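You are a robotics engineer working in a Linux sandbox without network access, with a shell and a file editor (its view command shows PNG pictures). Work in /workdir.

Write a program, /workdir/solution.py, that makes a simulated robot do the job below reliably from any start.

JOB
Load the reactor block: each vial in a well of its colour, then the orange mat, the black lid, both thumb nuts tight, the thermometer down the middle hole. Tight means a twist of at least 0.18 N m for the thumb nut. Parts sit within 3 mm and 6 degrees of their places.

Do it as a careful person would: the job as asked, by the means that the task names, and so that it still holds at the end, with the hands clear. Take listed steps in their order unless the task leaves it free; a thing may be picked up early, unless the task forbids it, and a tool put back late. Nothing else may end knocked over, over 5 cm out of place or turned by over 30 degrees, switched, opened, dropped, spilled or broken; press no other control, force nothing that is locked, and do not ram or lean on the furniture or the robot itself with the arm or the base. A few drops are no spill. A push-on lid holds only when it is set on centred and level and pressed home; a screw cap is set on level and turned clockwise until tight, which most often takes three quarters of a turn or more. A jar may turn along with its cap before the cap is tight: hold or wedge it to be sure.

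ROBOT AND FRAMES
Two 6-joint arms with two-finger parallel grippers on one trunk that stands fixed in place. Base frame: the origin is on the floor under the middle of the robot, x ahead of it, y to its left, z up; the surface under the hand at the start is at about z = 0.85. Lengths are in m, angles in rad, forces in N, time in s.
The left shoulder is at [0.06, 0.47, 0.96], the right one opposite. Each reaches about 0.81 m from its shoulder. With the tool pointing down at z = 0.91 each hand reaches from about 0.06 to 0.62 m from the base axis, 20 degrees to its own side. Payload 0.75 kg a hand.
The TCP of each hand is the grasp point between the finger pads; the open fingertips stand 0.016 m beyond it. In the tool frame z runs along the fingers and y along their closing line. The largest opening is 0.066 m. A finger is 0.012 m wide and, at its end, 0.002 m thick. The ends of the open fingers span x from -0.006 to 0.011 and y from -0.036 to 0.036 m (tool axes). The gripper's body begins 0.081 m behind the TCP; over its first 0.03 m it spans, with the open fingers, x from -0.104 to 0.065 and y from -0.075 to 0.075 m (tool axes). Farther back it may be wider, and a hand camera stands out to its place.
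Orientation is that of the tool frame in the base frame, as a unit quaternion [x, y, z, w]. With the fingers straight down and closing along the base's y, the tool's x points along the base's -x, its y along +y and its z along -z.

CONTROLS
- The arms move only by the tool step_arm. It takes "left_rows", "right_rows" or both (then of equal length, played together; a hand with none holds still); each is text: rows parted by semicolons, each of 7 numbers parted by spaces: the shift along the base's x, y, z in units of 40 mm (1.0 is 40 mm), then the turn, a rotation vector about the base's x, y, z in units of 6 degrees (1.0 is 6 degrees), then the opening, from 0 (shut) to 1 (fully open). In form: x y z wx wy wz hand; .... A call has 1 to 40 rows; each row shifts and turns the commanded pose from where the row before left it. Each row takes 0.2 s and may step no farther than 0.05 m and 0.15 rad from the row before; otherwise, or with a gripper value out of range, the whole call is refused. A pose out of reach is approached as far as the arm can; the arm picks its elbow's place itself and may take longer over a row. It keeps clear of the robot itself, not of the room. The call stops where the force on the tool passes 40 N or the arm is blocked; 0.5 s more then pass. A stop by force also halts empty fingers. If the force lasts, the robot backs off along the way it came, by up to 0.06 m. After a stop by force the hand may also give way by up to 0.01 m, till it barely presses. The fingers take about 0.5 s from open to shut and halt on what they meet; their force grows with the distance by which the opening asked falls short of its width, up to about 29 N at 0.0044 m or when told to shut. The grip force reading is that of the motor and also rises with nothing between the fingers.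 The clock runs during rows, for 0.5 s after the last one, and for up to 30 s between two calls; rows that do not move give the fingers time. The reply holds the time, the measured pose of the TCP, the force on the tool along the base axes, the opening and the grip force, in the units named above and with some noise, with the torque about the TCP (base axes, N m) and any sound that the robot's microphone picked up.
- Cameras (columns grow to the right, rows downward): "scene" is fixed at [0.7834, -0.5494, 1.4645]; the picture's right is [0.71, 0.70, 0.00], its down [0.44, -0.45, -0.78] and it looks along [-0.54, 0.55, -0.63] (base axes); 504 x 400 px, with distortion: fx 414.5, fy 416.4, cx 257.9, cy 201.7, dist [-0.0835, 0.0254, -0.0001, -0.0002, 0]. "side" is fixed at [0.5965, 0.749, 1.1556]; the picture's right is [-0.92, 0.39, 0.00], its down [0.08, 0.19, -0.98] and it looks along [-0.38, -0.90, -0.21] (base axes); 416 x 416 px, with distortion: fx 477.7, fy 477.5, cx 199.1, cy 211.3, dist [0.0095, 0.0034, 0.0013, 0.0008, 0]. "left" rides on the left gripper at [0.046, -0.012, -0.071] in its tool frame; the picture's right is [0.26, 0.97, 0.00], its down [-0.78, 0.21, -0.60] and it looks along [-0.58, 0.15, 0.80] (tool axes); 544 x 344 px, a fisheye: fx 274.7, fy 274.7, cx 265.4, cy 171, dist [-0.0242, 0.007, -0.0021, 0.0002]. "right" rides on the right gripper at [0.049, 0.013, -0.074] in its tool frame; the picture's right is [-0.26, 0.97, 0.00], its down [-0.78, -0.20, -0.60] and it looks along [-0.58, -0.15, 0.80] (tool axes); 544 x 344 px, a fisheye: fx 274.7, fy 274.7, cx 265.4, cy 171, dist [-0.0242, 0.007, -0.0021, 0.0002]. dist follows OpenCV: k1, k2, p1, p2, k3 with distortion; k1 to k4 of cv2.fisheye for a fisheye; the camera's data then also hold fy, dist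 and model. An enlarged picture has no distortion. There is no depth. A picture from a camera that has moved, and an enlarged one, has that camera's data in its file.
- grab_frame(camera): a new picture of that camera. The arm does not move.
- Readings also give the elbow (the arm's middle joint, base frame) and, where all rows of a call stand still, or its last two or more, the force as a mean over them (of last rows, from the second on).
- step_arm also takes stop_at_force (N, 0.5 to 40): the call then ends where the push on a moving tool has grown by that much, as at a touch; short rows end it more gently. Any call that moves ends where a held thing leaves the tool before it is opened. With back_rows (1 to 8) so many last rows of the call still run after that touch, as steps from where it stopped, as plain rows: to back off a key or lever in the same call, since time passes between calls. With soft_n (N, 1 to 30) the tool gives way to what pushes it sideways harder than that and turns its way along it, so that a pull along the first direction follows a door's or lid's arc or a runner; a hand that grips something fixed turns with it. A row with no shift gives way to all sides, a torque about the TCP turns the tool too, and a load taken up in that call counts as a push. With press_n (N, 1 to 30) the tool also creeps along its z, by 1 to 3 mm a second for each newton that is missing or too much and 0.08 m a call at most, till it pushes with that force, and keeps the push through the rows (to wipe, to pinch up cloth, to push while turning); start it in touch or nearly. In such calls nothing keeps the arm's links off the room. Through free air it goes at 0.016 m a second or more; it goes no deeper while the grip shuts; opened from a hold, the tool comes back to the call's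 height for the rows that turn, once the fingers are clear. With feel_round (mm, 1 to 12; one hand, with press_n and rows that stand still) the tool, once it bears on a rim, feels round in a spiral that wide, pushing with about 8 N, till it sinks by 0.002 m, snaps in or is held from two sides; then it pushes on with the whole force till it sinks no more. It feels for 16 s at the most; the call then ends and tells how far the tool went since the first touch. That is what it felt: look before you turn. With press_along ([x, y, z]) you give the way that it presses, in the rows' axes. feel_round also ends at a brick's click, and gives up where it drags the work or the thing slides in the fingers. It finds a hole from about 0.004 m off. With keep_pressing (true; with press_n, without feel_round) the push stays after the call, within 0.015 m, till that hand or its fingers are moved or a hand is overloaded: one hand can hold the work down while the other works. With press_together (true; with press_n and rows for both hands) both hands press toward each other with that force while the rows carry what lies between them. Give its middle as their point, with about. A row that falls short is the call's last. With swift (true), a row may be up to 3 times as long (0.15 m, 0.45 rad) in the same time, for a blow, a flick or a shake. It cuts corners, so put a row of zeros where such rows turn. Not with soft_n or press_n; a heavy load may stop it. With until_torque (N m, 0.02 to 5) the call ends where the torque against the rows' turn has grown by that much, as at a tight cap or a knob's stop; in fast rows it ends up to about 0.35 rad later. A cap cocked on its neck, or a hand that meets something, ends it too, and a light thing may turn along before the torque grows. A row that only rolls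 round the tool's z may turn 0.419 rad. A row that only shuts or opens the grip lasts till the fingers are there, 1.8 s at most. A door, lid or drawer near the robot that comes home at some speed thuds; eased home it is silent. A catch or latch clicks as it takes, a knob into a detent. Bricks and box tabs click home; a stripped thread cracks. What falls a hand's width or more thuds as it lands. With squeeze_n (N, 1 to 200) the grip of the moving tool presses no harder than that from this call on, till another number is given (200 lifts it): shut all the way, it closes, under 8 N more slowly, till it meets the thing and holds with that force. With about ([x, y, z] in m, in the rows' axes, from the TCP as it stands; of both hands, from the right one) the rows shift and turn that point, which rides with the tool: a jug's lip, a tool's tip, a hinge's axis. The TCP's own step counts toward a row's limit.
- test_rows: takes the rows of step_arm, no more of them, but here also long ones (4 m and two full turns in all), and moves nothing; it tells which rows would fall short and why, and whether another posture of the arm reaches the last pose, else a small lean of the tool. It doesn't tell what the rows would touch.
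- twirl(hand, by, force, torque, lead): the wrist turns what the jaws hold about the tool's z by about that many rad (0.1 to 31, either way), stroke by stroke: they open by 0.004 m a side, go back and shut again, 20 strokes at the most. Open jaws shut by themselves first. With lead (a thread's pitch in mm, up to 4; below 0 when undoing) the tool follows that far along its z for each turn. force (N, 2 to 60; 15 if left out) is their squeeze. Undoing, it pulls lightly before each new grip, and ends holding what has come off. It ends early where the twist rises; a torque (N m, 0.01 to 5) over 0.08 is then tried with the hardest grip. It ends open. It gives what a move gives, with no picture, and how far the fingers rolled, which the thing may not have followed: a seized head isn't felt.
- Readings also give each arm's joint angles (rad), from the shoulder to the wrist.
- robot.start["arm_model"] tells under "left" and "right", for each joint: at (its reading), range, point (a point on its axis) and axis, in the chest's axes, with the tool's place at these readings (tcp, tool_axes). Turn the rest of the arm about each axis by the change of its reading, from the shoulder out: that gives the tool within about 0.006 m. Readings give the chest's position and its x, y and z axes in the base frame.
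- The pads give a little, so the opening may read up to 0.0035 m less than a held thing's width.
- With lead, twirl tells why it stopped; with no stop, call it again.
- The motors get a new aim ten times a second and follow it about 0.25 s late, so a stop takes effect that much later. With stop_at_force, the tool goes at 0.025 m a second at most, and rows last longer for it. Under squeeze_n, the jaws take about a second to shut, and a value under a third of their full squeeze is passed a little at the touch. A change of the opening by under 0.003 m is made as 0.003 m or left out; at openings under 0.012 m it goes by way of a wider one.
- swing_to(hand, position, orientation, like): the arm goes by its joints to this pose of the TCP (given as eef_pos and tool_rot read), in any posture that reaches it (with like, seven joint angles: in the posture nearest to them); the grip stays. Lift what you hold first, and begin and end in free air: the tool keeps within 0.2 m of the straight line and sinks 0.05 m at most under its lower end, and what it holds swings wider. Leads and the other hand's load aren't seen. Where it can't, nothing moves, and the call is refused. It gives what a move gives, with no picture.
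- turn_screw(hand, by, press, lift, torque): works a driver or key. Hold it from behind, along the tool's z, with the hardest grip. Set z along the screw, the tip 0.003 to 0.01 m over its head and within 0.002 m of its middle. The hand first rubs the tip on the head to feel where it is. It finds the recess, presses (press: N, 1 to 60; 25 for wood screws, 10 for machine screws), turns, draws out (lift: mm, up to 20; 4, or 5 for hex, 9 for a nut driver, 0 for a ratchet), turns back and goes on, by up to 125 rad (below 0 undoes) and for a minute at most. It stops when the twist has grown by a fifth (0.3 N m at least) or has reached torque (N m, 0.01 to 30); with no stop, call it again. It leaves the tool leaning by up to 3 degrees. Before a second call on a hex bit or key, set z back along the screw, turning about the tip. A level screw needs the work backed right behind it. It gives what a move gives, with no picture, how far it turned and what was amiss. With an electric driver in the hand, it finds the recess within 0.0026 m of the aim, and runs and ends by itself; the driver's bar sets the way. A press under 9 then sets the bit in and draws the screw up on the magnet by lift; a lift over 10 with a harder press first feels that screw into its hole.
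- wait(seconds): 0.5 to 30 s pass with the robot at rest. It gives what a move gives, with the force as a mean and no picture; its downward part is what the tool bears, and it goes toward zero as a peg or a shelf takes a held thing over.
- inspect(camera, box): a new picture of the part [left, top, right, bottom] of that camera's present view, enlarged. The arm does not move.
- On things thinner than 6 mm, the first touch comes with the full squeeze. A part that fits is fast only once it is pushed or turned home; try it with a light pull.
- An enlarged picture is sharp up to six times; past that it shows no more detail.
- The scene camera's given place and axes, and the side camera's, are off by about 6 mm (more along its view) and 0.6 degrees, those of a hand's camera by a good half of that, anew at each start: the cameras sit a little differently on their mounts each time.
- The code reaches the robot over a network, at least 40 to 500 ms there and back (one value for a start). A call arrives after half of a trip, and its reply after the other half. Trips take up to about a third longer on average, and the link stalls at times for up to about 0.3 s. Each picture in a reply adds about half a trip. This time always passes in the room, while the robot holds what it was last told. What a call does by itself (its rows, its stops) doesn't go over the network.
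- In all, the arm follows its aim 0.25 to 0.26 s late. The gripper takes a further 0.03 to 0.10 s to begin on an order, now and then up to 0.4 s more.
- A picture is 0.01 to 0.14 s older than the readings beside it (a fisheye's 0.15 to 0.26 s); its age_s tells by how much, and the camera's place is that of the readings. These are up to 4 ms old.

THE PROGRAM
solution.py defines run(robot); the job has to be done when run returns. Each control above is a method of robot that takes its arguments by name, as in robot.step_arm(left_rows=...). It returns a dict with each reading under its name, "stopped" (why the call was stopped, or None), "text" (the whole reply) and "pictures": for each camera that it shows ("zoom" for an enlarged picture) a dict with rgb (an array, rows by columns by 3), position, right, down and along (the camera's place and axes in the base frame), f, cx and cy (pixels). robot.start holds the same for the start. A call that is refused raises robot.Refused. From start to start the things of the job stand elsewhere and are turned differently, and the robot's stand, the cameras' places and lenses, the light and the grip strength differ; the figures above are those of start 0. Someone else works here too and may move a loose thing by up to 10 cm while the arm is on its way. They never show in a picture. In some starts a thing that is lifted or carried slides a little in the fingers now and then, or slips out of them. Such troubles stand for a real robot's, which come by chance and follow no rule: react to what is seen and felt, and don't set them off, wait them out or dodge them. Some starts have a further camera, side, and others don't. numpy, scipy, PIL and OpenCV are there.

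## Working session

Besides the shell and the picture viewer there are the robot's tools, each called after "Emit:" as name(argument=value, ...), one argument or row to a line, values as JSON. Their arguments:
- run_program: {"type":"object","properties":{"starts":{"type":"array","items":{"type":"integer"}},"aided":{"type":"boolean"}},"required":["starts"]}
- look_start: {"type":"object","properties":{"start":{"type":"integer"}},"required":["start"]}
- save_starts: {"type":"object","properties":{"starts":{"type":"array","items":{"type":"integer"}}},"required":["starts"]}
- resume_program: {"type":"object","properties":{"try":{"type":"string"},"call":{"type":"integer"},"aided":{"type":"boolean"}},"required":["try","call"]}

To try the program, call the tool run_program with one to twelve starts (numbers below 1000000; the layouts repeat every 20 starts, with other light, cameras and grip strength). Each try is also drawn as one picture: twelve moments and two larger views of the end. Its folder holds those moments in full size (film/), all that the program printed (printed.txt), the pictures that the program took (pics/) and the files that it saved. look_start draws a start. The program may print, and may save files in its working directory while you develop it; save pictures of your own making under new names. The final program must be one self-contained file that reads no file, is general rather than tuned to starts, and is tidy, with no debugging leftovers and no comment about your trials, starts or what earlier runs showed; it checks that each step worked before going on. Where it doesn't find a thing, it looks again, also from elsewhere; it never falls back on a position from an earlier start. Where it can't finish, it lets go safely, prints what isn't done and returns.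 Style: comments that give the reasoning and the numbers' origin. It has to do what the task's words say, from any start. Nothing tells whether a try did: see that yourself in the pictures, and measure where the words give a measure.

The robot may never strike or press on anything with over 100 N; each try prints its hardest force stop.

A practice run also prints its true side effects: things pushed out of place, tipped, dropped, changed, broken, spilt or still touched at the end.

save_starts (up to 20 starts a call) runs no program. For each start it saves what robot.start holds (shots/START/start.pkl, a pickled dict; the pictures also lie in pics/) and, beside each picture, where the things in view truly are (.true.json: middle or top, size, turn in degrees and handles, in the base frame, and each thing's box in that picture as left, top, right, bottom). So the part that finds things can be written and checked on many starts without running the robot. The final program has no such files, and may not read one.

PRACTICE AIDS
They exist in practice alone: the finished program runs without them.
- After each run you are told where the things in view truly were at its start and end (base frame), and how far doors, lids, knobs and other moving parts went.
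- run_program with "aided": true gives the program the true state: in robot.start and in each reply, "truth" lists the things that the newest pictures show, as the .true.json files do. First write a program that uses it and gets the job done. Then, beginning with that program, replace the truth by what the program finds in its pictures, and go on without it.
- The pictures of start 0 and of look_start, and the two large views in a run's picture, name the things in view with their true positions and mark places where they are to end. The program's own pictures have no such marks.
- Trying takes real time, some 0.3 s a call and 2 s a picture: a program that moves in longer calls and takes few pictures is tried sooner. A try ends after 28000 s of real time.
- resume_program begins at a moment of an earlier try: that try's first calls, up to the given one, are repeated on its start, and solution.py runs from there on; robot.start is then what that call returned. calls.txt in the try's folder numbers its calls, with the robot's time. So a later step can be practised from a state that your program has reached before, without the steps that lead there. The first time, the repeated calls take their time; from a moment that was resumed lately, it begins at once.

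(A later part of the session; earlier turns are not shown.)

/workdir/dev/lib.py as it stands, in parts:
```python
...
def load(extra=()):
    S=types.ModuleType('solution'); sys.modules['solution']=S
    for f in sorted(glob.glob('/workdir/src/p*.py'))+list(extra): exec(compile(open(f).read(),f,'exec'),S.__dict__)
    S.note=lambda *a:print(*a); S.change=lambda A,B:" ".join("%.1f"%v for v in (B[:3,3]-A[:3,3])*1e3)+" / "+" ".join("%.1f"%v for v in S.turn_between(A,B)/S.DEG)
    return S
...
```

```bash
cd /workdir; cat src/p8_job.py; (nohup sh -c 'seq 0 19 | OMP_NUM_THREADS=1 xargs -P2 -n5 python3 dev/dry.py > /tmp/dry.out 2>&1; dev/h4p.sh dev/h4.py > /tmp/h4.out 2>&1; echo done > /tmp/offline.done' >/dev/null 2>&1 &)
```

```text
# ---------------------------------------------------------------- the job

PITCH = 1 * MM  # of the M6 studs
TIGHT = 0.2  # N m: the 0.18 asked for, and a tenth more
WRIST_FRICTION, TWIST_NOISE = 0.06, 0.035  # N m, read in free turns


class Job(Hands):
    """Each step does whatever is still missing of it, so it can be taken up again after a mishap."""

    def __init__(self, robot):
        super().__init__([Arm(robot, "right"), Arm(robot, "left")])
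        self.tours, self.calibrated = 0, False
        self.mishaps = Trouble, robot.Refused

    def survey(self):
        """Looks over the bench till all things are found; the first time, this also calibrates the arms."""
        self.forget()
        pictures = []
        for _ in range(3):
            pictures += self.tour(self.tours)
            self.tours += 1
            if not self.calibrated and calibrate(self.arms, (self.block, self.rack), pictures):
                self.calibrated = True
                self.block.read_colours(pictures)
            if self.calibrated:
                self.take_stock(pictures)
            if all(thing.pose is not None for thing in self.things):
                break
        if not self.calibrated:
            raise Trouble("the pictures don't agree on the block and the rack")

    def on_block(self, x, y, height):
        return self.block.pose @ pose([x, y, height - BLOCK_TOP])

    def free(self, places, things):
        """Those places on the block that none of these things has taken."""
        return [place for place in places if all(norm((thing.pose[:3, 3] - carry(self.block.pose, place))[:2]) > 10 * MM
                                                 for thing in things if thing in self.placed)]

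    def sight_block(self, arm, near=None):
        """Notes where the block is, by its rings or by the plate that covers them. Seen from the
        same pose of the arm as the load, the arm's errors drop out."""
        self.measure_load(arm)
        top, rings = self.cover(), carry(self.block.pose, self.block.marks)
        if top is self.block:
            picture = arm.look(rings if near is None else rings[np.argsort(norm(rings - near))[:6]])
        else:
            picture = arm.look(body(top))
        hiding = [arm.load, *(self.placed if top is self.block else [])]
        picture = picture.without(*(body(thing, top.pose[2, 3]) for thing in hiding))
        T, support = fit(top.outline, top.pose, [picture], [3 * MM, 3 * MM, MM, 0.3 * DEG, 0.3 * DEG, DEG], **LONG_SEARCH)
        note("block", round(support, 2), change(top.pose, T))  # DEV
        if support < 0.5:
            raise Trouble("the block isn't where it was")
        self.move_block(T @ inverse(top.pose))

    def sight_mark(self, arm, seat, way, outline, mark):
        """Sights a stud or the middle hole, at `mark` in the block's axes, past the load."""
        expected = self.block.pose @ pose(mark)
        around = carry(expected, np.vstack([circle(r, count=12)[:, :3] for r in (4 * MM, 8 * MM, 12 * MM)]))
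        view = self.clear_view(arm, shifted(seat, (way + 20 * MM) * Z) @ inverse(arm.held), around, MM * np.array([25, 40, 60]))
        move = arm.line if norm((arm.tool - view)[:3, 3]) < 0.07 else arm.swing
        move(view)
        self.measure_load(arm)
        picture = arm.look(around).without(*carry(arm.load.pose, arm.load.parts))
        T, support = find_mark(outline, expected, picture)
        note("mark", round(support, 2), change(expected, T), "view", ((view @ arm.held - seat)[:3, 3] * 1e3).round())  # DEV
        if support < 0.5:
            raise Trouble("the block isn't where it was")
        self.move_block(pose((T - expected)[:3, 3]))

    def let_go(self, arm):
        """Lets go of what was threaded in, and checks from a little way back that it sits in its place."""
        thing = arm.load
        self.release(arm)
        thing.pose, high = self.block.pose @ self.bound[1], arm.over(arm.tool)
        back = shifted(high, 40 * MM * unit((high @ arm.camera_in_tool() - thing.pose)[:3, 3] * [1, 1, 0]))
        arm.swing(back if arm.room(back) > 0 else high)
        if not self.is_seated([arm.look(body(thing, BLOCK_TOP))]):
            raise Trouble(f"the {thing.name} doesn't sit in its place")

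    def wells_for(self, vial):
        wells = [mark for mark, colour in zip(self.block.marks, self.block.colours) if colour == vial.colour]
        return [self.on_block(*well[:2], WELL_FLOOR) for well in self.free(wells, self.vials)]

    def next_vial(self):
        """From right to left, so that the arms take few turns. One that is hemmed in waits,
        and so does one that lies: the hand needs room to lean over it."""
        for vial in sorted((v for v in self.loose(self.vials) if v.pose is not None), key=lambda v: (v.pose[2, 2] < 0.5, v.pose[1, 3])):
            if min(self.costs(arm, vial, vial.pose, vial.grasps)[0].min() for arm in self.arms) < 6:
                return vial
        return min(self.loose(self.vials), key=lambda vial: vial.pose is None)

    def load_vials(self):
        while self.loose(self.vials):
            vial = self.next_vial()
            goals, way = self.wells_for(vial), BLOCK_TOP - WELL_FLOOR
            arm, index = self.fetch(vial, goals, 3)
            goal = self.turned_to_hand(arm, goals[index])
            arm.swing(shifted(goal, (way + 22 * MM) * Z) @ inverse(arm.held))
            self.thread(arm, goal, way, lambda: self.sight_block(arm, goal[:3, 3]))
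            self.let_go(arm)

    def load_plate(self, plate):
        if plate in self.placed:
            return
        for nut in self.loose(self.nuts):  # one that lies on the plate has to go first
            if nut.pose is not None and plate.pose is not None and gap(carry(nut.pose, nut.middle) * [1, 1, 0], plate.prisms()) < 3 * MM:
                rests = self.rests(nut)
                arm, index = self.fetch(nut, rests)
                self.set_down(arm, rests[index])
        arm, _ = self.fetch(plate, [self.on_block(0, 0, plate.seat)], 2)
        goal, way = self.turned_to_hand(arm, self.on_block(0, 0, plate.seat)), STUD_TOP - plate.seat

        def sight():  # the plate hides what is under it, so the block is seen from aside
            over = shifted(goal, (SAFE_HEIGHT + 5 * MM - plate.seat) * Z) @ inverse(arm.held)
            top = self.cover()
            points = np.vstack([curve[:, :3] for curve, _ in top.outline(Z)])
            arm.swing(self.clear_view(arm, over, carry(top.pose, points), MM * np.array([60, 90, 120])))
            self.sight_block(arm)
            arm.swing(shifted(goal, (way + 16 * MM) * Z) @ inverse(arm.held))

        self.thread(arm, goal, way, sight)
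        self.let_go(arm)

    def start_nut(self, nut):
        if nut.pose is not None:  # with the vials gone, it shows better which way up it is
            nut.pose = self.identify(nut, carry(nut.pose, nut.middle))
        studs, way = self.free(self.block.studs, self.nuts), 8.5 * MM  # it slides on that far, till the thread bites
        goals = [self.on_block(*stud[:2], STUD_TOP - way) for stud in studs]
        arm, index = self.fetch(nut, goals, 3)
        goal, tip = self.turned_to_hand(arm, goals[index]), studs[index] + (STUD_TOP - BLOCK_TOP) * Z
        self.thread(arm, goal, way, lambda: self.sight_mark(arm, goal, way, stud_outline, tip))
        self.let_go(arm)

    def gauge(self, arm, nut):
        """Notes where a nut is on its stud, and gives its height over the lid. The knurls make it seem 1 mm higher.
        A hand that followed each small error sideways would drag the block along, stroke by stroke."""
        picture = arm.look(carry(nut.pose, 1.5 * nut.hull))
        T, support = fit(nut.outline, nut.pose, [picture], [2 * MM] * 3 + [0.5 * DEG, 0.5 * DEG, nut.spin_doubt], rough=nut.rough, **WIDE_SEARCH)
        note("gauge", round(support, 2), change(nut.pose, T), round(T[2, 3] * 1e3, 1), seen("thumb nut"))  # DEV
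        if support < 0.6 or T[2, 3] > STUD_TOP - 2 * MM:
            raise Trouble("the thumb nut isn't on its stud")
        if moved := norm((T - nut.pose)[:2, 3]) > 2.5 * MM:
            studs = carry(self.block.pose, self.block.studs)[:, :2]
            studs[norm(studs - T[:2, 3]).argmin()] = T[:2, 3]
            self.move_block(level_pose(self.block.studs, studs, self.block.pose[2, 3]) @ inverse(self.block.pose))
        nut.pose = shifted(nut.pose, (T - nut.pose)[:3, 3] * [moved, moved, 1])
        return T[2, 3] - NUT_SEAT - MM

    def reach_for(self, nut):
        """Brings a hand over a nut on its stud. Gives the arm and its grasps along a stroke."""
        arm, grasps = self.stroke(nut)
        note("stroke", arm.side, len(grasps), np.degrees(np.arccos(-grasps[0, 2, 2])))  # DEV
        self.use(arm)
        arm.opening = nut.sweep
        arm.swing(shifted(nut.pose @ grasps[0], 25 * MM * Z))
        return arm, grasps

    def take_nut(self, arm, nut, grasps):
        """Grips a nut on its stud. Gives the joint angles along the stroke from there."""
        T = nut.pose @ grasps[0]
        off = arm.tool[:3, 3] - T[:3, 3]
        if norm(off * [1, 1, 0.5]) < 2 * MM:  # still in place from the stroke before
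            arm.grip(0, squeeze_n=nut.squeeze)
        else:
            self.close_on(arm, nut, T, 14 * MM if off[2] > 10 * MM else 3 * MM)
        path = np.array([arm.joints_for(nut.pose @ grasp) for grasp in grasps])
        return path + arm.q - path[0]

    def run_down(self, nut):
        """Spins a nut down to within a millimetre of the lid. One that went on alone would tip the lid up."""
        arm, grasps = self.reach_for(nut)
        turned = 0
        while (steps := min(int((self.gauge(arm, nut) - 0.8 * MM) / PITCH * len(nut.spins)), len(grasps) - 1)) >= min(6, len(grasps) - 1):
            if turned > 14 * len(nut.spins):  # twice the thread's length
                raise Trouble("the thumb nut doesn't go down its stud")
            path = self.take_nut(arm, nut, grasps)[:steps + 1]
            arm.follow(path[1:], swift=True)
            if norm((arm.tool - arm.tool_at(path[-1]))[:3, 3]) > 1.5 * MM:  # a leaning hand strays, and takes the block along
                note("strayed", change(arm.tool_at(path[-1]), arm.tool))  # DEV
                arm.follow(path[-1:])
            note("turned", steps, arm.read("ft_torque"), arm.read("wrist_force"), change(nut.pose @ grasps[steps], arm.tool))  # DEV
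            arm.grip(nut.sweep)
            arm.follow(path[::-1][1:], swift=True)
            turned += steps
        arm.line(shifted(arm.tool, 30 * MM * Z), 10 * MM)

    def wring(self, nut):
        """Turns a nut on, by half a turn at most. Gives whether it is tight. The twist is kept low:
        from about 0.3 N m on, weak fingers roll off the nut or the block turns on the bench."""
        arm, grasps = self.reach_for(nut)
        self.gauge(arm, nut)
        path = self.take_nut(arm, nut, grasps)
        start, twists, tight = arm.tool, [], []
        middle = carry(nut.pose, nut.middle)
        # The last joint tells the twist best. Leaning, it gets only a part of it, and up to 0.2 N m of sideways strain.
        enough = WRIST_FRICTION - TIGHT * start[2, 2] + 0.2 * norm(start[:2, 2])
        arm.follow(path[1:min(13, len(path) - 1)], until_torque=0.2)
        note("wring", arm.reply["stopped"], change(start, arm.tool), arm.read("ft_torque"))  # DEV
        onward = nut.pose @ turns(Z, -2.5 * DEG) @ inverse(nut.pose)
        for _ in range(16 if arm.reply["stopped"] else 0):  # the twist grows by about 0.25 N m a radian
            strayed = norm(carry(arm.tool @ inverse(start), middle) - middle)
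            if tight or strayed > 4 * MM or norm(path - arm.q).argmin() == len(path) - 1:
                break
            arm.send([arm.aim + arm.joints_for(onward @ arm.tool) - arm.joints_for(arm.tool)] * 2)
            twists.append(-arm.read("ft_torque") @ arm.read_pose()[:3, 2])
            note("  push", round(twists[-1], 2), change(start, arm.tool), round(strayed * 1e3, 1))  # DEV
            # The mean of the last few readings has to pass the mark by three times its own noise.
            tight = [np.mean(twists[-n:]) for n in range(len(twists), 0, -1) if np.mean(twists[-n:]) - 3 * TWIST_NOISE / np.sqrt(n) > enough]
        if tight:
            print(f"A thumb nut holds a twist of {tight[0] - WRIST_FRICTION:.2f} N m.")
        arm.grip(nut.sweep)
        arm.line(shifted(arm.tool, 30 * MM * Z), 10 * MM)
        return bool(tight)

    def load_nuts(self):
        for nut in sorted(self.nuts, key=lambda nut: nut not in self.placed):
            if nut not in self.placed:
                self.start_nut(nut)
            self.run_down(nut)

    def tighten_nuts(self):
        """Tightens the nuts by turns, so that the lid bears evenly. One eases the other, so each is brought up tight twice."""
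        checkpoint(self, "down")  # DEV
        nuts = [nut for nut in self.placed if nut in self.nuts][::-1]
        for nut in nuts * 12:
            if nut.tightened == min(other.tightened for other in nuts) < 2:
                nut.tightened += self.wring(nut)
        if min(nut.tightened for nut in nuts) < 2:
            raise Trouble("the thumb nuts don't get tight")

    def load_thermometer(self):
        checkpoint(self, "tight")  # DEV
        thing, hole = self.thermometer, (NUT_SEAT - BLOCK_TOP) * Z
        if thing in self.placed:
            return
        goal = self.on_block(0, 0, NUT_SEAT - thing.stem + thing.drop)
        thing.drawn = not self.loose([thing])
        arm, _ = self.fetch(thing, [goal], 2)
        thing.drawn = True
        seat = shifted(self.turned_to_hand(arm, goal), -thing.drop * Z)
        self.thread(arm, seat, thing.stem, lambda: self.sight_mark(arm, seat, thing.stem, hole_outline, hole))
        self.let_go(arm)

    def free_hands(self, keep=None):
        """After a mishap: lifts the hands clear and sets down what they still hold."""
        for arm in self.arms:
            arm.send([arm.aim])
            if arm.load and not arm.grips(arm.load):
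                arm.load = None
            if not arm.load:
                arm.grip(min(max(arm.opening, arm.read("gripper_width") + 10 * MM), FULL_OPENING))
            arm.line(arm.over(arm.tool), 10 * MM)
            if arm.load and arm.load is not keep:
                self.put_aside(arm)

    def persist(self, step, tries):
        """Does a step. After each mishap it frees the hands, looks over the bench anew and takes the step up again."""
        for left in range(tries, -1, -1):
            try:
                if left < tries:
                    self.free_hands(keep=self.thermometer)  # it stands nowhere but in a hole
                    self.survey()
                return step()
            except self.mishaps as trouble:
                note("TROUBLE", trouble)  # DEV
                if not left:
                    raise
                print(f"Looking again: {trouble}.")


def run(robot):
    job = Job(robot)
    steps = [("finding the parts", job.survey, 1),
             ("the vials", job.load_vials, 10),
             ("the mat", lambda: job.load_plate(job.mat), 4),
             ("the lid", lambda: job.load_plate(job.lid), 4),
             ("putting on the thumb nuts", job.load_nuts, 6),
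             ("tightening them", job.tighten_nuts, 5),
             ("the thermometer", job.load_thermometer, 4)]
    try:
        while steps:
            job.persist(*steps[0][1:])
            steps.pop(0)
        print("The reactor block is loaded.")
    except job.mishaps as trouble:
        print(f"Gave up: {trouble}. Not done: {', '.join(name for name, _, _ in steps)}.")
    try:
        job.free_hands()
        job.use(None)
    except job.mishaps as trouble:
        print(f"The hands may not be clear: {trouble}.")
```

```bash
cd /workdir; ls runs | tr '\n' ' ' | head -c 3000; echo; for d in runs/02[346]*; do n=$(grep -c TROUBLE $d/notes.txt); [ "$n" != 0 ] && { echo "== $d"; grep TROUBLE $d/notes.txt | cut -c1-150 | head -8; }; done
```

```text
002_start19 003_start0 004_start0 004_start15 004_start3 004_start8 005_start0 005_start13 005_start5 006_start0 006_start15 006_start3 006_start4 006_start8 007_start0 007_start15 007_start3 007_start4 008_start0 008_start13 008_start18 008_start5 009_start109 009_start131 009_start152 009_start173 009_start194 009_start21 009_start217 009_start238 009_start259 009_start44 009_start65 009_start86 010_start20 010_start24 010_start25 010_start26 010_start32 010_start33 010_start34 010_start37 010_start38 010_start39 011_start40 011_start46 011_start57 012_start43 012_start48 012_start60 013_start43 013_start48 013_start60 014_start40 014_start46 014_start58 014_start63 015_start46 016_start46 017_start46 017_start58 017_start63 018_start40 018_start46 018_start58 018_start63 019_start46 020_start46 021_start46 022_start46 023_start301 023_start302 023_start304 023_start305 023_start307 023_start309 023_start312 023_start313 023_start316 023_start317 023_start318 023_start319 024_start400 024_start403 024_start404 024_start406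 024_start407 024_start408 024_start410 024_start411 024_start414 024_start415 024_start417 024_start418 026_start501 026_start502 026_start505 026_start509 026_start512 026_start513 026_start516 026_start519 026_start520 026_start523 026_start524 026_start538 
== runs/023_start301
894 1530 TROUBLE the block isn't where it was
1142 1977 TROUBLE the thumb nut isn't on its stud
1270 2172 TROUBLE the block isn't where it was
1317 2245 TROUBLE the block isn't where it was
1370 2322 TROUBLE the block isn't where it was
1420 2397 TROUBLE the block isn't where it was
== runs/023_start302
130 239 TROUBLE the fingers met something beside the yellow vial
1129 2011 TROUBLE the block isn't where it was
1177 2093 TROUBLE the block isn't where it was
1229 2173 TROUBLE the block isn't where it was
1279 2252 TROUBLE the block isn't where it was
1351 2364 TROUBLE the thermometer doesn't sit in its place
== runs/023_start304
1042 2047 TROUBLE the block isn't where it was
1093 2130 TROUBLE the block isn't where it was
1147 2213 TROUBLE the block isn't where it was
1197 2293 TROUBLE the block isn't where it was
1253 2381 TROUBLE the block isn't where it was
== runs/023_start305
1138 1930 TROUBLE the thermometer can't be set there with this grip
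1177 1988 TROUBLE the thermometer can't be set there with this grip
1219 2043 TROUBLE the thermometer can't be set there with this grip
1260 2098 TROUBLE the thermometer can't be set there with this grip
1301 2151 TROUBLE the thermometer can't be set there with this grip
== runs/023_start307
124 237 TROUBLE the purple vial isn't where it was
223 419 TROUBLE the purple vial isn't where it was
320 598 TROUBLE the purple vial isn't where it was
431 810 TROUBLE the purple vial has shifted in the fingers
1057 1982 TROUBLE the right arm stopped: stopped in row 7 (right hand): the held thing left the tool; the commanded pose is now the measured one
1579 2991 TROUBLE the thermometer can't be set there with this grip
1624 3065 TROUBLE the thermometer can't be set there with this grip
1666 3131 TROUBLE the thermometer can't be set there with this grip
== runs/023_start309
1108 2222 TROUBLE the block isn't where it was
1168 2315 TROUBLE the block isn't where it was
1219 2398 TROUBLE the block isn't where it was
1279 2491 TROUBLE the block isn't where it was
1327 2572 TROUBLE the block isn't where it was
== runs/023_start312
812 1424 TROUBLE the thumb nut doesn't go in
1245 2232 TROUBLE the block isn't where it was
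1296 2318 TROUBLE the block isn't where it was
1346 2401 TROUBLE the block isn't where it was
1393 2479 TROUBLE the block isn't where it was
1443 2563 TROUBLE the block isn't where it was
== runs/023_start316
663 1100 TROUBLE the thumb nut isn't where it was
769 1262 TROUBLE the fingers met something beside the thumb nut
1235 2103 TROUBLE the block isn't where it was
1291 2178 TROUBLE the block isn't where it was
1344 2252 TROUBLE the block isn't where it was
1396 2326 TROUBLE the block isn't where it was
1445 2399 TROUBLE the block isn't where it was
== runs/023_start317
430 703 TROUBLE the green vial doesn't go in
646 1028 TROUBLE the red vial doesn't go in
863 1363 TROUBLE the blue vial doesn't go in
1344 2136 TROUBLE the purple vial doesn't go in
1740 2795 TROUBLE the red vial has shifted in the fingers
1888 3036 TROUBLE the block isn't where it was
2007 3223 TROUBLE the block isn't where it was
2257 3584 TROUBLE the block isn't where it was
== runs/023_start318
1100 2107 TROUBLE the fingers met something beside the thumb nut
1194 2264 TROUBLE the thumb nut isn't on its stud
1290 2422 TROUBLE the thumb nut isn't on its stud
1384 2577 TROUBLE the thumb nut isn't on its stud
== runs/023_start319
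784 1414 TROUBLE the thumb nut isn't where it was
== runs/024_start400
1049 2109 TROUBLE the right arm stopped: stopped in row 2 (right hand): the held thing left the tool; the commanded pose is now the measured one
1238 2445 TROUBLE the right arm stopped: stopped in row 2 (right hand): the held thing left the tool; the commanded pose is now the measured one
1336 2623 TROUBLE the right arm stopped: stopped in row 2 (right hand): the held thing left the tool; the commanded pose is now the measured one
1595 3077 TROUBLE the thumb nut isn't on its stud
== runs/024_start403
699 1266 TROUBLE the blue vial is nowhere to be seen
1065 1938 TROUBLE the blue vial has shifted in the fingers
1435 2610 TROUBLE the blue vial is nowhere to be seen
1792 3272 TROUBLE the blue vial is nowhere to be seen
2143 3921 TROUBLE the blue vial is nowhere to be seen
2492 4555 TROUBLE the blue vial is nowhere to be seen
2839 5188 TROUBLE the blue vial is nowhere to be seen
3180 5827 TROUBLE the blue vial is nowhere to be seen
== runs/024_start404
859 1481 TROUBLE a place is out of reach
1213 2080 TROUBLE the thermometer doesn't sit in its place
== runs/024_start407
1094 1946 TROUBLE the right arm stopped: stopped in row 2 (right hand): the held thing left the tool; the commanded pose is now the measured one
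== runs/024_start418
725 1271 TROUBLE the green vial is nowhere to be seen
999 1730 TROUBLE the green vial is nowhere to be seen
1266 2187 TROUBLE the green vial is nowhere to be seen
1542 2655 TROUBLE the green vial is nowhere to be seen
1815 3122 TROUBLE the green vial is nowhere to be seen
2094 3590 TROUBLE the green vial is nowhere to be seen
2449 4201 TROUBLE the green vial is nowhere to be seen
2740 4678 TROUBLE the green vial is nowhere to be seen
== runs/026_start501
540 935 TROUBLE the right arm stopped: stopped in row 7 (right hand): the held thing left the tool; the commanded pose is now the measured one
931 1563 TROUBLE the left arm stopped: stopped in row 7 (left hand): the held thing left the tool; the commanded pose is now the measured one
== runs/026_start505
836 1479 TROUBLE the thumb nut isn't where it was
== runs/026_start509
867 1494 TROUBLE the thumb nut isn't where it was
== runs/026_start512
841 1618 TROUBLE the thumb nut doesn't go in
== runs/026_start519
786 1509 TROUBLE the fingers missed the thumb nut
979 1891 TROUBLE the fingers missed the thumb nut
1056 2013 TROUBLE the block is nowhere to be seen
1130 2128 TROUBLE the block is nowhere to be seen
== runs/026_start520
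621 1043 TROUBLE the blue vial is nowhere to be seen
== runs/026_start523
842 1672 TROUBLE the thumb nut isn't where it was
```

```bash
cd /workdir; for a in "023_start307 1057" "026_start501 540" "026_start501 931"; do set -- $a; echo "== $1"; awk -v c=$2 '$1>=c-14 && $1<=c+3' runs/$1/notes.txt | cut -c1-200; awk -v c=$2 '$1+0>=c-4 && $1+0<=c' runs/$1/calls.txt | cut -c1-260; done; grep -h "load " runs/023_start307/notes.txt runs/026_start501/notes.txt | awk '{print}' | cut -c1-140 | awk 'NR%6==0' | head -30
```

```text
== 023_start307
1043 1958   slide 0 1.2 -0.1 -0.5 1.2 / 0.1 0.2 -0.0
1049 1966 confirm orange mat 0.85 -0.1 0.5 -0.9 / -0.1 0.0 -0.1
1049 1966 CHECKPOINT p11
1049 1966 route black lid right to goal cost 4.4 0.0 0.4 lean [1, 0]
1053 1973 check black lid 1.0 -0.2 -1.0 0.6 / -0.3 0.1 0.1
1054 1975   aim 0 [[0.8, -0.3], [0.8, -0.5]] 16.2 q3 1.81
1056 1979 grip black lid 0.058 33.9 -1.0 0.1 0.7 / 0.0 0.1 -0.3
1057 1982 TROUBLE the right arm stopped: stopped in row 7 (right hand): the held thing left the tool; the commanded pose is now the measured one
1053 1973.6 s inspect
1054 1975.7 s step_arm
1055 1978.1 s step_arm
1056 1979.5 s step_arm
1057 1982.2 s step_arm
== 026_start501
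530 915 confirm purple vial 0 0.96 0.2 0.3 0.3 / -0.2 0.1 -0.0
530 915 confirm purple vial 6 1.0 -0.1 0.5 2.2 / -1.0 -0.3 -0.0
530 915 confirm purple vial 12 0.0 0.2 0.6 8.6 / -2.4 0.8 0.0
530 915 confirm purple vial 18 0.26 0.4 -0.0 19.9 / 0.6 1.8 0.0
530 915 confirm purple vial 24 0.33 0.1 0.2 23.2 / -1.2 0.7 -0.0
530 915 confirm purple vial 30 0.0 -0.2 0.1 29.1 / -3.3 -0.7 -0.0
530 915 CHECKPOINT p10
530 915 route orange mat right to goal cost 8.2 3.9 0.3 lean [10, 10]
534 923 check orange mat 0.93 -0.3 0.8 0.5 / -0.1 -0.2 0.0
535 925   aim 0 [[0.4, 2.7], [0.4, 2.6]] 14.9 q3 1.03
536 927   aim 1 [[-0.3, 0.6], [-0.3, 0.7]] 16.6 q3 1.03
538 931   nudge 2.2 -0.2
539 933 grip orange mat 0.0578 15.7 -0.4 -0.6 -0.0 / 0.5 -0.0 -0.3
540 935 TROUBLE the right arm stopped: stopped in row 7 (right hand): the held thing left the tool; the commanded pose is now the measured one
536 927.7 s step_arm
537 929.9 s step_arm
538 931.3 s step_arm
539 933.1 s step_arm
540 935.5 s step_arm
== 026_start501
917 1537 close thumb nut 0.96 1 [0.373 0.073 0.861]
917 1537 route thumb nut left to [0.282 0.003 0.85 ] cost 8.0 0.0 0.0 lean [0, 0]
921 1549 check thumb nut 0.76 -0.7 0.3 -0.8 / -0.8 -0.1 -0.0
922 1550   aim 0 [[-1.1, 0.9], [-1.1, 0.9]] 16.4 q3 1.33
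923 1552   aim 1 [[0.1, -0.0], [0.1, -0.2]] 15.9 q3 1.33
925 1556   nudge 2.3 0.5
926 1557 grip thumb nut 0.026 26.9 -1.6 0.4 0.4 / 0.2 0.2 0.2
930 1561 load thumb nut 0.86 0.6 2.0 -0.7 / -0.3 0.1 0.0 pad [0.4 1.1 8.8] 0.86
931 1563 TROUBLE the left arm stopped: stopped in row 7 (left hand): the held thing left the tool; the commanded pose is now the measured one
927 1559.7 s step_arm
928 1560.5 s step_arm
929 1561.4 s step_arm
930 1561.5 s inspect
931 1563.9 s step_arm
557 1052 load purple vial 0.97 -0.1 -0.1 0.1 / 0.1 -0.1 -0.0 pad [ 0.2 -0.1 38.8]
670 1240 load blue vial 0.85 -0.2 0.0 0.6 / -0.1 0.1 -0.0 pad [-0.  -0.5 38.1]
766 1424 load green vial 1.0 -0.1 0.3 0.5 / -0.3 0.1 0.0 pad [-0.5  0.2 38.7]
861 1602 load red vial 1.0 -0.3 -0.1 1.2 / -0.1 0.1 0.0 pad [ 0.   0.2 37.1]
962 1806 load purple vial 0.86 -0.2 -0.0 0.2 / 0.1 -0.1 0.0 pad [ 0.8  0.2 36.4]
1171 2179 load black lid 0.65 -0.1 0.6 -1.2 / -0.3 0.9 0.4 pad [-0.5 -0.5  4.7] 0.3 0.63 0.29 0.31
1276 2364 load thumb nut 0.8 0.2 -0.2 -0.0 / 0.4 1.0 -0.0 pad [-0.1 -2.5  5. ]
98 182 load red vial 1.0 -0.0 -0.2 -0.1 / 0.2 0.1 -0.0 pad [-0.  -0.1 37.5] 1.0
203 338 load purple vial 1.0 -0.3 0.5 -1.0 / -0.1 -0.5 0.0 pad [-0.1  0.1 36.3] 1.0
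301 518 load red vial 1.0 -0.6 0.4 0.2 / 0.1 -0.1 -0.0 pad [-0.6  0.4 37.9] 1.0
389 664 load green vial 1.0 0.8 -1.6 -1.1 / 0.4 0.2 -0.0 pad [ 0.4 -1.4 37.3] 1.0
482 838 load purple vial 1.0 0.1 -0.3 0.0 / -0.7 0.1 -0.0 pad [ 0.5  0.5 37.8] 1.0
745 1257 load black lid 0.82 -0.6 -0.1 0.3 / 0.9 -0.1 0.0 pad [0.  0.1 5.1] 0.82
1067 1792 load thumb nut 0.88 0.6 -0.1 -0.7 / -0.5 1.8 0.1 pad [-0.3 -0.4  8.9] 0.88
```

```bash
cd /workdir; ls shots/14 shots/14/pics; python3 - <<'E'
import json,glob
for s in (4,5,13,14,19):
    f=sorted(glob.glob(f'shots/{s}/pics/*scene*.true.json'))[0]
    d=json.load(open(f))
    L=d if isinstance(d,list) else d.get('things',d)
    print('==',s)
    for t in L:
        n=t.get('name')
        if 'nut' in n or (s in (14,19) and 'vial' in n): print({k:v for k,v in t.items() if k!='box'})
E
cat /tmp/dry.out | cut -c1-200
```

```text
shots/14:
pics
start.pkl

shots/14/pics:
000_left.json
000_left.png
000_left.true.json
000_right.json
000_right.png
000_right.true.json
000_scene.json
000_scene.png
000_scene.true.json
000_side.json
000_side.png
000_side.true.json
== 4
{'name': 'thumb nut', 'centre': [0.531, -0.062, 0.873], 'size': [0.027, 0.027, 0.016], 'yaw': -107.0, 'tilt': 0, 'foot_top_z': [0.865, 0.881]}
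{'name': 'thumb nut', 'centre': [0.366, 0.102, 0.876], 'size': [0.027, 0.027, 0.016], 'yaw': 70.0, 'tilt': 0, 'foot_top_z': [0.868, 0.884]}
== 5
{'name': 'thumb nut', 'centre': [0.434, 0.156, 0.858], 'size': [0.027, 0.027, 0.016], 'yaw': -158.0, 'tilt': 180, 'foot_top_z': [0.85, 0.866]}
{'name': 'thumb nut', 'centre': [0.283, -0.067, 0.858], 'size': [0.027, 0.027, 0.016], 'yaw': 66.0, 'tilt': 0, 'foot_top_z': [0.85, 0.866]}
== 13
{'name': 'thumb nut', 'centre': [0.288, 0.079, 0.862], 'size': [0.027, 0.027, 0.016], 'yaw': -178.0, 'tilt': 90, 'foot_top_z': [0.845, 0.88]}
{'name': 'thumb nut', 'centre': [0.441, 0.144, 0.876], 'size': [0.027, 0.027, 0.016], 'yaw': -39.0, 'tilt': 0, 'foot_top_z': [0.868, 0.884]}
== 14
{'name': 'red vial', 'centre': [0.462, 0.078, 0.873], 'size': [0.015, 0.015, 0.045], 'yaw': 158.0, 'tilt': 0, 'foot_top_z': [0.85, 0.895]}
{'name': 'yellow vial', 'centre': [0.325, 0.156, 0.872], 'size': [0.015, 0.015, 0.045], 'yaw': 164.0, 'tilt': 0, 'foot_top_z': [0.85, 0.895]}
{'name': 'green vial', 'centre': [0.44, 0.12, 0.872], 'size': [0.015, 0.015, 0.045], 'yaw': -121.0, 'tilt': 0, 'foot_top_z': [0.85, 0.895]}
{'name': 'blue vial', 'centre': [0.292, -0.02, 0.872], 'size': [0.015, 0.015, 0.045], 'yaw': -146.0, 'tilt': 0, 'foot_top_z': [0.85, 0.895]}
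{'name': 'purple vial', 'centre': [0.404, 0.096, 0.872], 'size': [0.015, 0.015, 0.045], 'yaw': 90.0, 'tilt': 0, 'foot_top_z': [0.85, 0.895]}
{'name': 'blue vial', 'centre': [0.47, -0.08, 0.872], 'size': [0.015, 0.015, 0.045], 'yaw': 125.0, 'tilt': 0, 'foot_top_z': [0.85, 0.895]}
{'name': 'purple vial', 'centre': [0.393, -0.079, 0.872], 'size': [0.015, 0.015, 0.045], 'yaw': -115.0, 'tilt': 0, 'foot_top_z': [0.85, 0.895]}
{'name': 'red vial', 'centre': [0.488, 0.159, 0.872], 'size': [0.015, 0.015, 0.045], 'yaw': -176.0, 'tilt': 0, 'foot_top_z': [0.85, 0.895]}
{'name': 'yellow vial', 'centre': [0.289, 0.022, 0.872], 'size': [0.015, 0.015, 0.045], 'yaw': 62.0, 'tilt': 0, 'foot_top_z': [0.85, 0.895]}
{'name': 'green vial', 'centre': [0.511, 0.097, 0.872], 'size': [0.015, 0.015, 0.045], 'yaw': -48.0, 'tilt': 0, 'foot_top_z': [0.85, 0.895]}
{'name': 'thumb nut', 'centre': [0.338, 0.004, 0.876], 'size': [0.027, 0.027, 0.016], 'yaw': 23.0, 'tilt': 0, 'foot_top_z': [0.868, 0.884]}
{'name': 'thumb nut', 'centre': [0.318, -0.065, 0.858], 'size': [0.027, 0.027, 0.016], 'yaw': 30.0, 'tilt': 0, 'foot_top_z': [0.85, 0.866]}
== 19
{'name': 'red vial', 'centre': [0.307, 0.243, 0.872], 'size': [0.015, 0.015, 0.045], 'yaw': -76.0, 'tilt': 0, 'foot_top_z': [0.85, 0.895]}
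{'name': 'yellow vial', 'centre': [0.244, 0.025, 0.872], 'size': [0.015, 0.015, 0.045], 'yaw': 108.0, 'tilt': 0, 'foot_top_z': [0.85, 0.895]}
{'name': 'green vial', 'centre': [0.469, 0.063, 0.876], 'size': [0.015, 0.015, 0.045], 'yaw': -90.0, 'tilt': 0, 'foot_top_z': [0.854, 0.899]}
{'name': 'blue vial', 'centre': [0.46, -0.004, 0.872], 'size': [0.015, 0.015, 0.045], 'yaw': -97.0, 'tilt': 0, 'foot_top_z': [0.85, 0.895]}
{'name': 'purple vial', 'centre': [0.33, 0.204, 0.857], 'size': [0.015, 0.015, 0.045], 'yaw': -14.0, 'tilt': 91, 'foot_top_z': [0.847, 0.867]}
{'name': 'blue vial', 'centre': [0.4, 0.024, 0.872], 'size': [0.015, 0.015, 0.045], 'yaw': -18.0, 'tilt': 0, 'foot_top_z': [0.85, 0.895]}
{'name': 'purple vial', 'centre': [0.312, 0.007, 0.872], 'size': [0.015, 0.015, 0.045], 'yaw': -163.0, 'tilt': 0, 'foot_top_z': [0.85, 0.895]}
{'name': 'red vial', 'centre': [0.328, 0.294, 0.872], 'size': [0.015, 0.015, 0.045], 'yaw': -171.0, 'tilt': 0, 'foot_top_z': [0.85, 0.895]}
{'name': 'yellow vial', 'centre': [0.251, 0.162, 0.872], 'size': [0.015, 0.015, 0.045], 'yaw': -17.0, 'tilt': 0, 'foot_top_z': [0.85, 0.895]}
{'name': 'green vial', 'centre': [0.243, 0.115, 0.872], 'size': [0.015, 0.015, 0.045], 'yaw': -156.0, 'tilt': 0, 'foot_top_z': [0.85, 0.895]}
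{'name': 'thumb nut', 'centre': [0.422, 0.208, 0.858], 'size': [0.027, 0.027, 0.016], 'yaw': 115.0, 'tilt': 0, 'foot_top_z': [0.85, 0.866]}
{'name': 'thumb nut', 'centre': [0.473, 0.215, 0.858], 'size': [0.027, 0.027, 0.016], 'yaw': -54.0, 'tilt': 0, 'foot_top_z': [0.85, 0.866]}
```

```bash
cd /workdir; cat dev/tail.py; cat dev/dry.py; cat dev/h4.py; cat /tmp/ed1.py; cat /tmp/dry.out | cut -c1-220
```

```text
# ======== dev harness (not part of the final program) ========
import pickle as _pickle, time as _time, traceback as _tb, sys as _sys, types as _types, io as _io
_SPY=[None]
def note(*a):
    s=_SPY[0]
    with open('notes.txt','a') as f: print('%d %d'%(s.base+len(s.log)-1,s.now),*a,file=f)
def change(A,B):
    return ' '.join('%.1f'%v for v in (B[:3,3]-A[:3,3])*1e3)+' / '+' '.join('%.1f'%v for v in turn_between(A,B)/DEG)
def seen(name):
    return [(*t['centre'],round(t['yaw']),t.get('tilt')) for t in (_SPY[0].log[-1][2].get('truth') or []) if t['name']==name]
class Spy:
    def __init__(s, robot):
        s._r = robot; s.Refused = robot.Refused; s.start = robot.start; s.log = [('start', {}, s._strip(robot.start))]; s.base=0; s.now=0
    def _strip(s, r):
        r = dict(r); r['pictures'] = {k: {a: b for a, b in p.items() if a != 'rgb'} for k, p in r.get('pictures', {}).items()}; return r
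    def __getattr__(s, name):
        f = getattr(s._r, name)
        def call(**k):
            t = _time.time(); r = f(**k); e = s._strip(r); e['real'] = _time.time() - t; s.log.append((name, k, e)); s.now=r.get('time',s.now); return r
        return call
    def save(s): _pickle.dump(s.log, open('log.pkl', 'wb'))
def state_of(job):
    for a in job.arms:
        if not hasattr(a,'shot0'): a.shot0=_SPY[0].log[0][2]['pictures'][a.side]
    arms=[{k:(job.things.index(v) if k=='load' and v else v) for k,v in vars(a).items() if k not in('robot','first_picture')} for a in job.arms]
    for a in arms: a['reply']=_SPY[0]._strip(a['reply'])
    return dict(arms=arms,poses=[t.pose for t in job.things],block=job.block.pose,colours=job.block.colours,rack=job.rack.pose,supports=job.stands,
        placed=[job.things.index(t) for t in job.placed],tours=job.tours,tight=[job.things.index(t) for t in getattr(job,'tight',[])],working=job.arms.index(job.working),call=_SPY[0].base+len(_SPY[0].log)-1,extra=getattr(job,'extra',None))
def checkpoint(job,name):
    st=state_of(job); _pickle.dump(st,open('cp_%s.pkl'%name,'wb')); note('CHECKPOINT',name)
def reply_key(r): return np.r_[r['left_eef_pos'],r['right_eef_pos']] if 'left_eef_pos' in r else np.tile(list(r['pictures'].values())[0]['position'],2)
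def restore(robot,st=None):
    if st is None: st=min(STATES,key=lambda s:np.abs(s['key']-reply_key(robot.start)).sum())
    arms=[Arm.__new__(Arm) for _ in range(2)]; job=Job.__new__(Job); Bench.__init__(job,arms); job.calibrated=True; job.mishaps=(Trouble,robot.Refused); job.tours=st.get('tours',1); job.tight=[job.things[k] for k in st.get('tight',[])]
    for a,d in zip(arms,st['arms']):
        vars(a).update(d); a.robot=robot
        if 'first_shot' in d: a.shot0=d['first_shot']
        a.first_picture=Picture.__new__(Picture); sh=a.shot0
        vars(a.first_picture).update(f=sh['f'],middle=np.array([sh['cx'],sh['cy']]),lens=sh['dist'],open=np.ones((344,544)),rgb=np.zeros((344,544,3),np.float32),arm=a)
        a.dazzled=d.get('dazzled',False)
        if 'bench_colour' not in d: a.bench_colour=np.float32([1.07,1.03,.9])
        if a.load is not None: a.load=job.things[a.load]
    for t,T in zip(job.things,st['poses']): t.pose=T
    job.block.pose,job.block.colours,job.rack.pose,job.stands=st['block'],st['colours'],st['rack'],st['supports']
    job.placed=[job.things[k] for k in sorted(st['placed'])]; job.working=arms[st['working']]; job.extra=st['extra']
    if _SPY[0]: _SPY[0].base=st['call']; open('base.txt','w').write(str(st['call']))
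    return job
_run = run
def run(robot):
    spy = _SPY[0] = Spy(robot)
    try: _run(spy)
    except Exception: note(_tb.format_exc()); print(_tb.format_exc()[-300:])
    finally: spy.save()
"""dry run of the whole control flow on true layouts, with perfect sight; flags collisions"""
from lib import *
import traceback
S=load(); LOG=[]; S.note=lambda *a:LOG.append(' '.join(map(str,a))); S.checkpoint=lambda *a:None; S.seen=lambda n:''
from scipy.spatial.transform import Rotation as Rot
class Rob:
    class Refused(Exception): pass
    def __init__(s,n):
        s.start=pickle.load(open('/workdir/shots/%d/start.pkl'%n,'rb')); s.r=dict(s.start); s.t=0; s.hits={}; s.wrung=0
        for h in('left','right'): s.r[h+'_tool_rot']=[0,1,0,0]
    def step_arm(s,**k):
        s.r=dict(s.r,stopped=None)
        for a in s.job.arms:
            h=a.side
            if h+'_rows' not in k: continue
            p=np.array(s.r[h+'_eef_pos']);R=Rot.from_quat(s.r[h+'_tool_rot']); rows=k[h+'_rows'].split(';'); assert len(rows)<=40; m=3 if k.get('swift') else 1
            if 'until_torque' in k:
                s.wrung+=1
                if s.wrung>2: rows=rows[:2]; s.r['stopped']='torque'
            for row in rows:
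                v=np.array(row.split(),float); assert np.linalg.norm(v[:3])*.04<=.05*m and np.linalg.norm(v[3:6])*np.radians(6)<=.15*m and 0<=v[6]<=1,(v,)
                p=p+v[:3]*.04;R=Rot.from_rotvec(v[3:6]*np.radians(6))*R; s.t+=.2
                T=S.pose(p,R.as_rotvec()); q=a.solve(T)
                if not(np.all(q>S.JOINT_LOW-.1) and np.all(q<S.JOINT_HIGH+.1)): s.hit('joint',q.round(2))
                if s.job.block.pose is not None and s.job.calibrated:
                    near=a.load or min(s.job.things,key=lambda t:S.norm(S.body(t).mean(0)-p) if t.pose is not None else 9)
                    w=near.width if v[6]==0 else v[6]*.066
                    H=S.carry(T,S.hand_points(w)); ob=s.job.obstacles(*(x for x in(a.load,near if v[6]==0 or w<near.width+.012 else None) if x))
                    g=S.gap(H[H[:,2]<.97],ob).min() if (H[:,2]<.97).any() else 1
                    if g<-.001: s.hit('hand',round(g*1e3),p.round(3))
                    CL=[S.prism(s.job.rack.pose@S.pose([x,y,0]),hl,hw,top,r) for x,y,hl,hw,top,r in((.222,-.34,0,0,.945,.037),(.245,-.24,0,0,.92,.028),(.225,-.02,.035,.11,.92,0),(.222,.03,0,.04,.97,.018),(.22,.17,.045,.045,1.12,0))]
                    if (g:=S.gap(H,CL).min())<.003: s.hit('clutter',round(g*1e3),p.round(3))
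            s.t+=.8; s.r[h+'_eef_pos']=p; s.r[h+'_tool_rot']=R.as_quat(); s.r[h+'_gripper_width']=w-.0015 if s.job.calibrated and v[6]==0 else v[6]*.066
            s.r[h+'_ft_torque']=[0,0,.5]
        return s.r
    def hit(s,*a):
        k=(a[0],([l for l in LOG if l.startswith(('route','stroke','close'))] or [''])[-1][:28])
        if k not in s.hits or a[0]!='joint' and a[1]<s.hits[k][0]: s.hits[k]=a[1:]+(traceback.extract_stack()[-7].name,traceback.extract_stack()[-6].name,traceback.extract_stack()[-5].name)
def dry(n):
    LOG.clear(); rob=Rob(n); TT=truth(n); D={t['name']:t for t in TT}
    class Pic:
        def __init__(s,arm): s.tool=arm.tool; s.eye=(arm.tool@arm.camera_in_tool())[:3,3]; s.arm=arm; rob.t+=2
        without=lambda s,*a:s; hides=lambda s,*a:False
    S.Arm.look=lambda a,points=None:Pic(a); S.Arm.dead_band=lambda a,q:np.zeros(6)
    S.fit=lambda o,g,*a,**k:(g,.9)
    def survey(job):
        job.block.pose=S.pose([*D['reactor block']['centre'][:2],S.BLOCK_TOP],(D['reactor block']['yaw']%180)*S.DEG*S.Z); job.rack.pose=S.pose([*(np.array(D['thermometer']['centre'][:2])-[.084,.063]),S.RACK_TOP])
        job.block.colours=list(np.random.default_rng(n).permutation(S.COLOURS*2))
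        if job.calibrated: raise SystemError('recovery: '+[l for l in LOG if 'TROUBLE' in l][-1])
        free=list(job.things)
        for t in TT:
            nm={'seal mat':'orange mat','reactor lid':'black lid'}.get(t['name'],t['name']); c=np.array(t['centre']); yaw=t['yaw']*S.DEG
            for th in free:
                if th.name==nm:
                    h=t['size'][2]; T=S.pose(c,yaw*S.Z)
                    if t['tilt']>5: T=S.axis_pose(c,[0,0,-1] if t['tilt']>170 else [0,1,0] if 'nut' in nm else [0.25,1,0])
                    th.pose=T@S.pose([0,0,-h/2]); th.pose[2,3]+=.0005*(round(h*1000)%2); free.remove(th); break
        for p in(job.mat,job.lid): job.stands[p.name]=[S.prism(p.pose@S.pose(x*S.X),.006,.04,.86) for x in(-.055,.055)]+[S.prism(p.pose,.055,.006,.86)]
        job.calibrated=True; job.tour(0)
    S.Job.survey=survey
    def identify(job,t,m): job.close_ups(t,m); return t.pose
    S.Job.identify=identify
    def gauge(job,arm,nut):
        k=[l for l in LOG if l.startswith(('turned','gauge'))]
        if k and k[-1].startswith('turned'): nut.pose=S.shifted(nut.pose,-int(k[-1].split()[1])/24*.001*S.Z)
        elif nut.pose[2,3]>.9256: nut.pose=S.shifted(nut.pose,(.9255-nut.pose[2,3])*S.Z)
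        S.note('gauge'); rob.t+=2; return nut.pose[2,3]-S.NUT_SEAT-.001
    S.Job.gauge=gauge
    if not hasattr(S,'cv0'): S.cv0=S.Planner.clear_view
    def cv(job,arm,T,points,d):
        V=S.cv0(job,arm,T,points,d); S.note('shown',arm.load.name,round(arm.would_show(V,points).mean(),2),((V-T)[:3,3]*1e3).round()); return V
    S.Planner.clear_view=cv
    init=S.Job.__init__
    def __init__(job,r): init(job,r); rob.job=job
    S.Job.__init__=__init__; S.print=lambda *a:LOG.append('PRINT '+a[0])
    try: S.run(rob)
    except Exception as e: LOG.append('EXC '+traceback.format_exc()[-400:] if not isinstance(e,SystemError) else 'EXC '+str(e))
    S.Job.__init__=init
    R=[l for l in LOG if l.startswith('route')]
    print(n,'t',round(rob.t),'grips',len(R),'max lean',max(max(eval(l.split('lean')[1])) for l in R),'strokes',sum(l.startswith('turned') for l in LOG),{l[:16] for l in LOG if l.startswith('stroke')},LOG[-1] if 'loaded' not in LOG[-1] else '',rob.hits or '','shown',[l.split('[')[0].split()[-1] for l in LOG if l.startswith('shown')],R[-1].split('cost')[0].split()[2],R[-1].split('cost')[1])
    if len(sys.argv)==2: print('\n'.join(l for l in LOG if l.startswith(('route','TROUBLE','PRINT','mark','shown'))))
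if __name__=="__main__":
    for n in sys.argv[1:]: dry(int(n))
from lib import *
S=load(); LOG=[]; S.note=lambda *a:LOG.append(' '.join(map(str,a)))
def compare(job,start):
    out=[]; T=true_poses(S,job,start); worst=0
    for nm,c,yaw,tilt,size in T:
        mine=[t for t in job.things if t.name==nm and t.pose is not None]
        if nm in('reactor block',): continue
        d=[S.carry(t.pose,[0,0,size[2]/2])-c for t in mine]
        if not d: out.append('MISSING '+nm); continue
        k=np.argmin(S.norm(np.array(d))); t=mine[k]; tl=np.degrees(np.arccos(np.clip(t.pose[2,2],-1,1)))
        if S.norm(d[k])>.007 or abs(tl-tilt)>10: out.append('BAD %s %s tilt %d/%d'%(nm,(d[k]*1e3).round(),tl,tilt))
        else: worst=max(worst,S.norm(d[k]))
    return out,round(worst*1e3,1)
if __name__=='__main__':
  for run in sys.argv[1:]:
    job,W=survey(S,run); LOG.clear(); t=time.time()
    Zs=[]
    if run<'011':
        arms,P,C=calibrated(S,run); Zs=[p for p in P if p.lens is None]
        for p in Zs: p.arm.errors=job.arms[p.arm.side=='left'].errors; p.locate()
    def close_ups(thing,middle):
        V=[p for p in Zs if S.norm(p.project(middle[None])[0]-np.array(p.open.shape[::-1])/2)<140][:2]
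        others=[S.body(v) for v in job.vials if v.pose is not None and v is not thing]
        LOG.append('ZOOM' if V else 'nozoom')
        return [p.without(*(o for o in others if p.hides(o,middle))) for p in V] or S.nearest_views(W,S.pose(middle))
    job.close_ups=close_ups
    B0=job.block.pose; job.forget(); job.take_stock(W); LOG.insert(0,"BLOCK "+S.change(B0,job.block.pose))
    print(run,*compare(job,int(run.split('start')[1])),round(time.time()-t)); print('    '+' | '.join(l.replace('fits ','').replace(' vial','') for l in LOG).replace('np.float64',''))
import re
def sub(f,a,b,n=1):
    s=open(f).read(); assert s.count(a)>=1,(f,a); assert n!=1 or s.count(a)==1,(f,a,s.count(a)); open(f,'w').write(s.replace(a,b))
P1,P2,P3,P4,P5,P6,P7,P8=['src/'+n for n in 'p1_arm.py p2_vision.py p3_calibrate.py p4_things.py p5_find.py p6_plan.py p7_handle.py p8_job.py'.split()]
0 t 1537 grips 20 max lean 45 strokes 11 {'stroke right 22 ', 'stroke right 23 '}   shown ['0.85', '0.63', '1.0', '1.0', '1.0'] right  14.9 4.4 6.5 lean [45, 45]
1 t 1653 grips 22 max lean 30 strokes 12 {'stroke right 22 ', 'stroke left 22 0'}   shown ['0.9', '0.59', '1.0', '1.0', '1.0'] left  9.4 1.4 3.9 lean [30, 30]
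2 t 1535 grips 20 max lean 40 strokes 12 {'stroke right 22 '}   shown ['0.77', '0.59', '1.0', '1.0', '1.0'] left  13.9 2.6 7.3 lean [40, 40]
3 t 1650 grips 23 max lean 45 strokes 12 {'stroke right 22 '}   shown ['0.73', '0.58', '1.0', '1.0', '1.0'] right  14.9 4.4 6.5 lean [45, 45]
4 t 1659 grips 23 max lean 50 strokes 12 {'stroke right 22 '}   shown ['0.76', '0.59', '1.0', '1.0', '1.0'] right  18.4 6.4 8.0 lean [50, 50]
5 t 1640 grips 23 max lean 50 strokes 11 {'stroke right 23 ', 'stroke right 22 '}   shown ['0.74', '0.59', '1.0', '1.0', '1.0'] right  18.5 6.5 8.0 lean [50, 50]
6 t 1473 grips 19 max lean 25 strokes 11 {'stroke right 23 ', 'stroke left 22 0'}   shown ['0.83', '0.59', '1.0', '1.0', '1.0'] left  7.3 0.6 2.6 lean [20, 20]
7 t 1678 grips 23 max lean 50 strokes 16 {'stroke right 12 ', 'stroke right 22 '}   shown ['0.88', '0.67', '1.0', '1.0', '1.0'] left  19.5 4.0 11.5 lean [50, 50]
8 t 1584 grips 21 max lean 45 strokes 12 {'stroke right 22 '}   shown ['0.78', '0.59', '1.0', '1.0', '1.0'] right  14.9 4.4 6.5 lean [45, 45]
9 t 1708 grips 24 max lean 60 strokes 11 {'stroke right 23 ', 'stroke right 22 '}   shown ['0.78', '0.59', '1.0', '1.0', '1.0'] right  18.5 6.5 8.0 lean [50, 50]
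```

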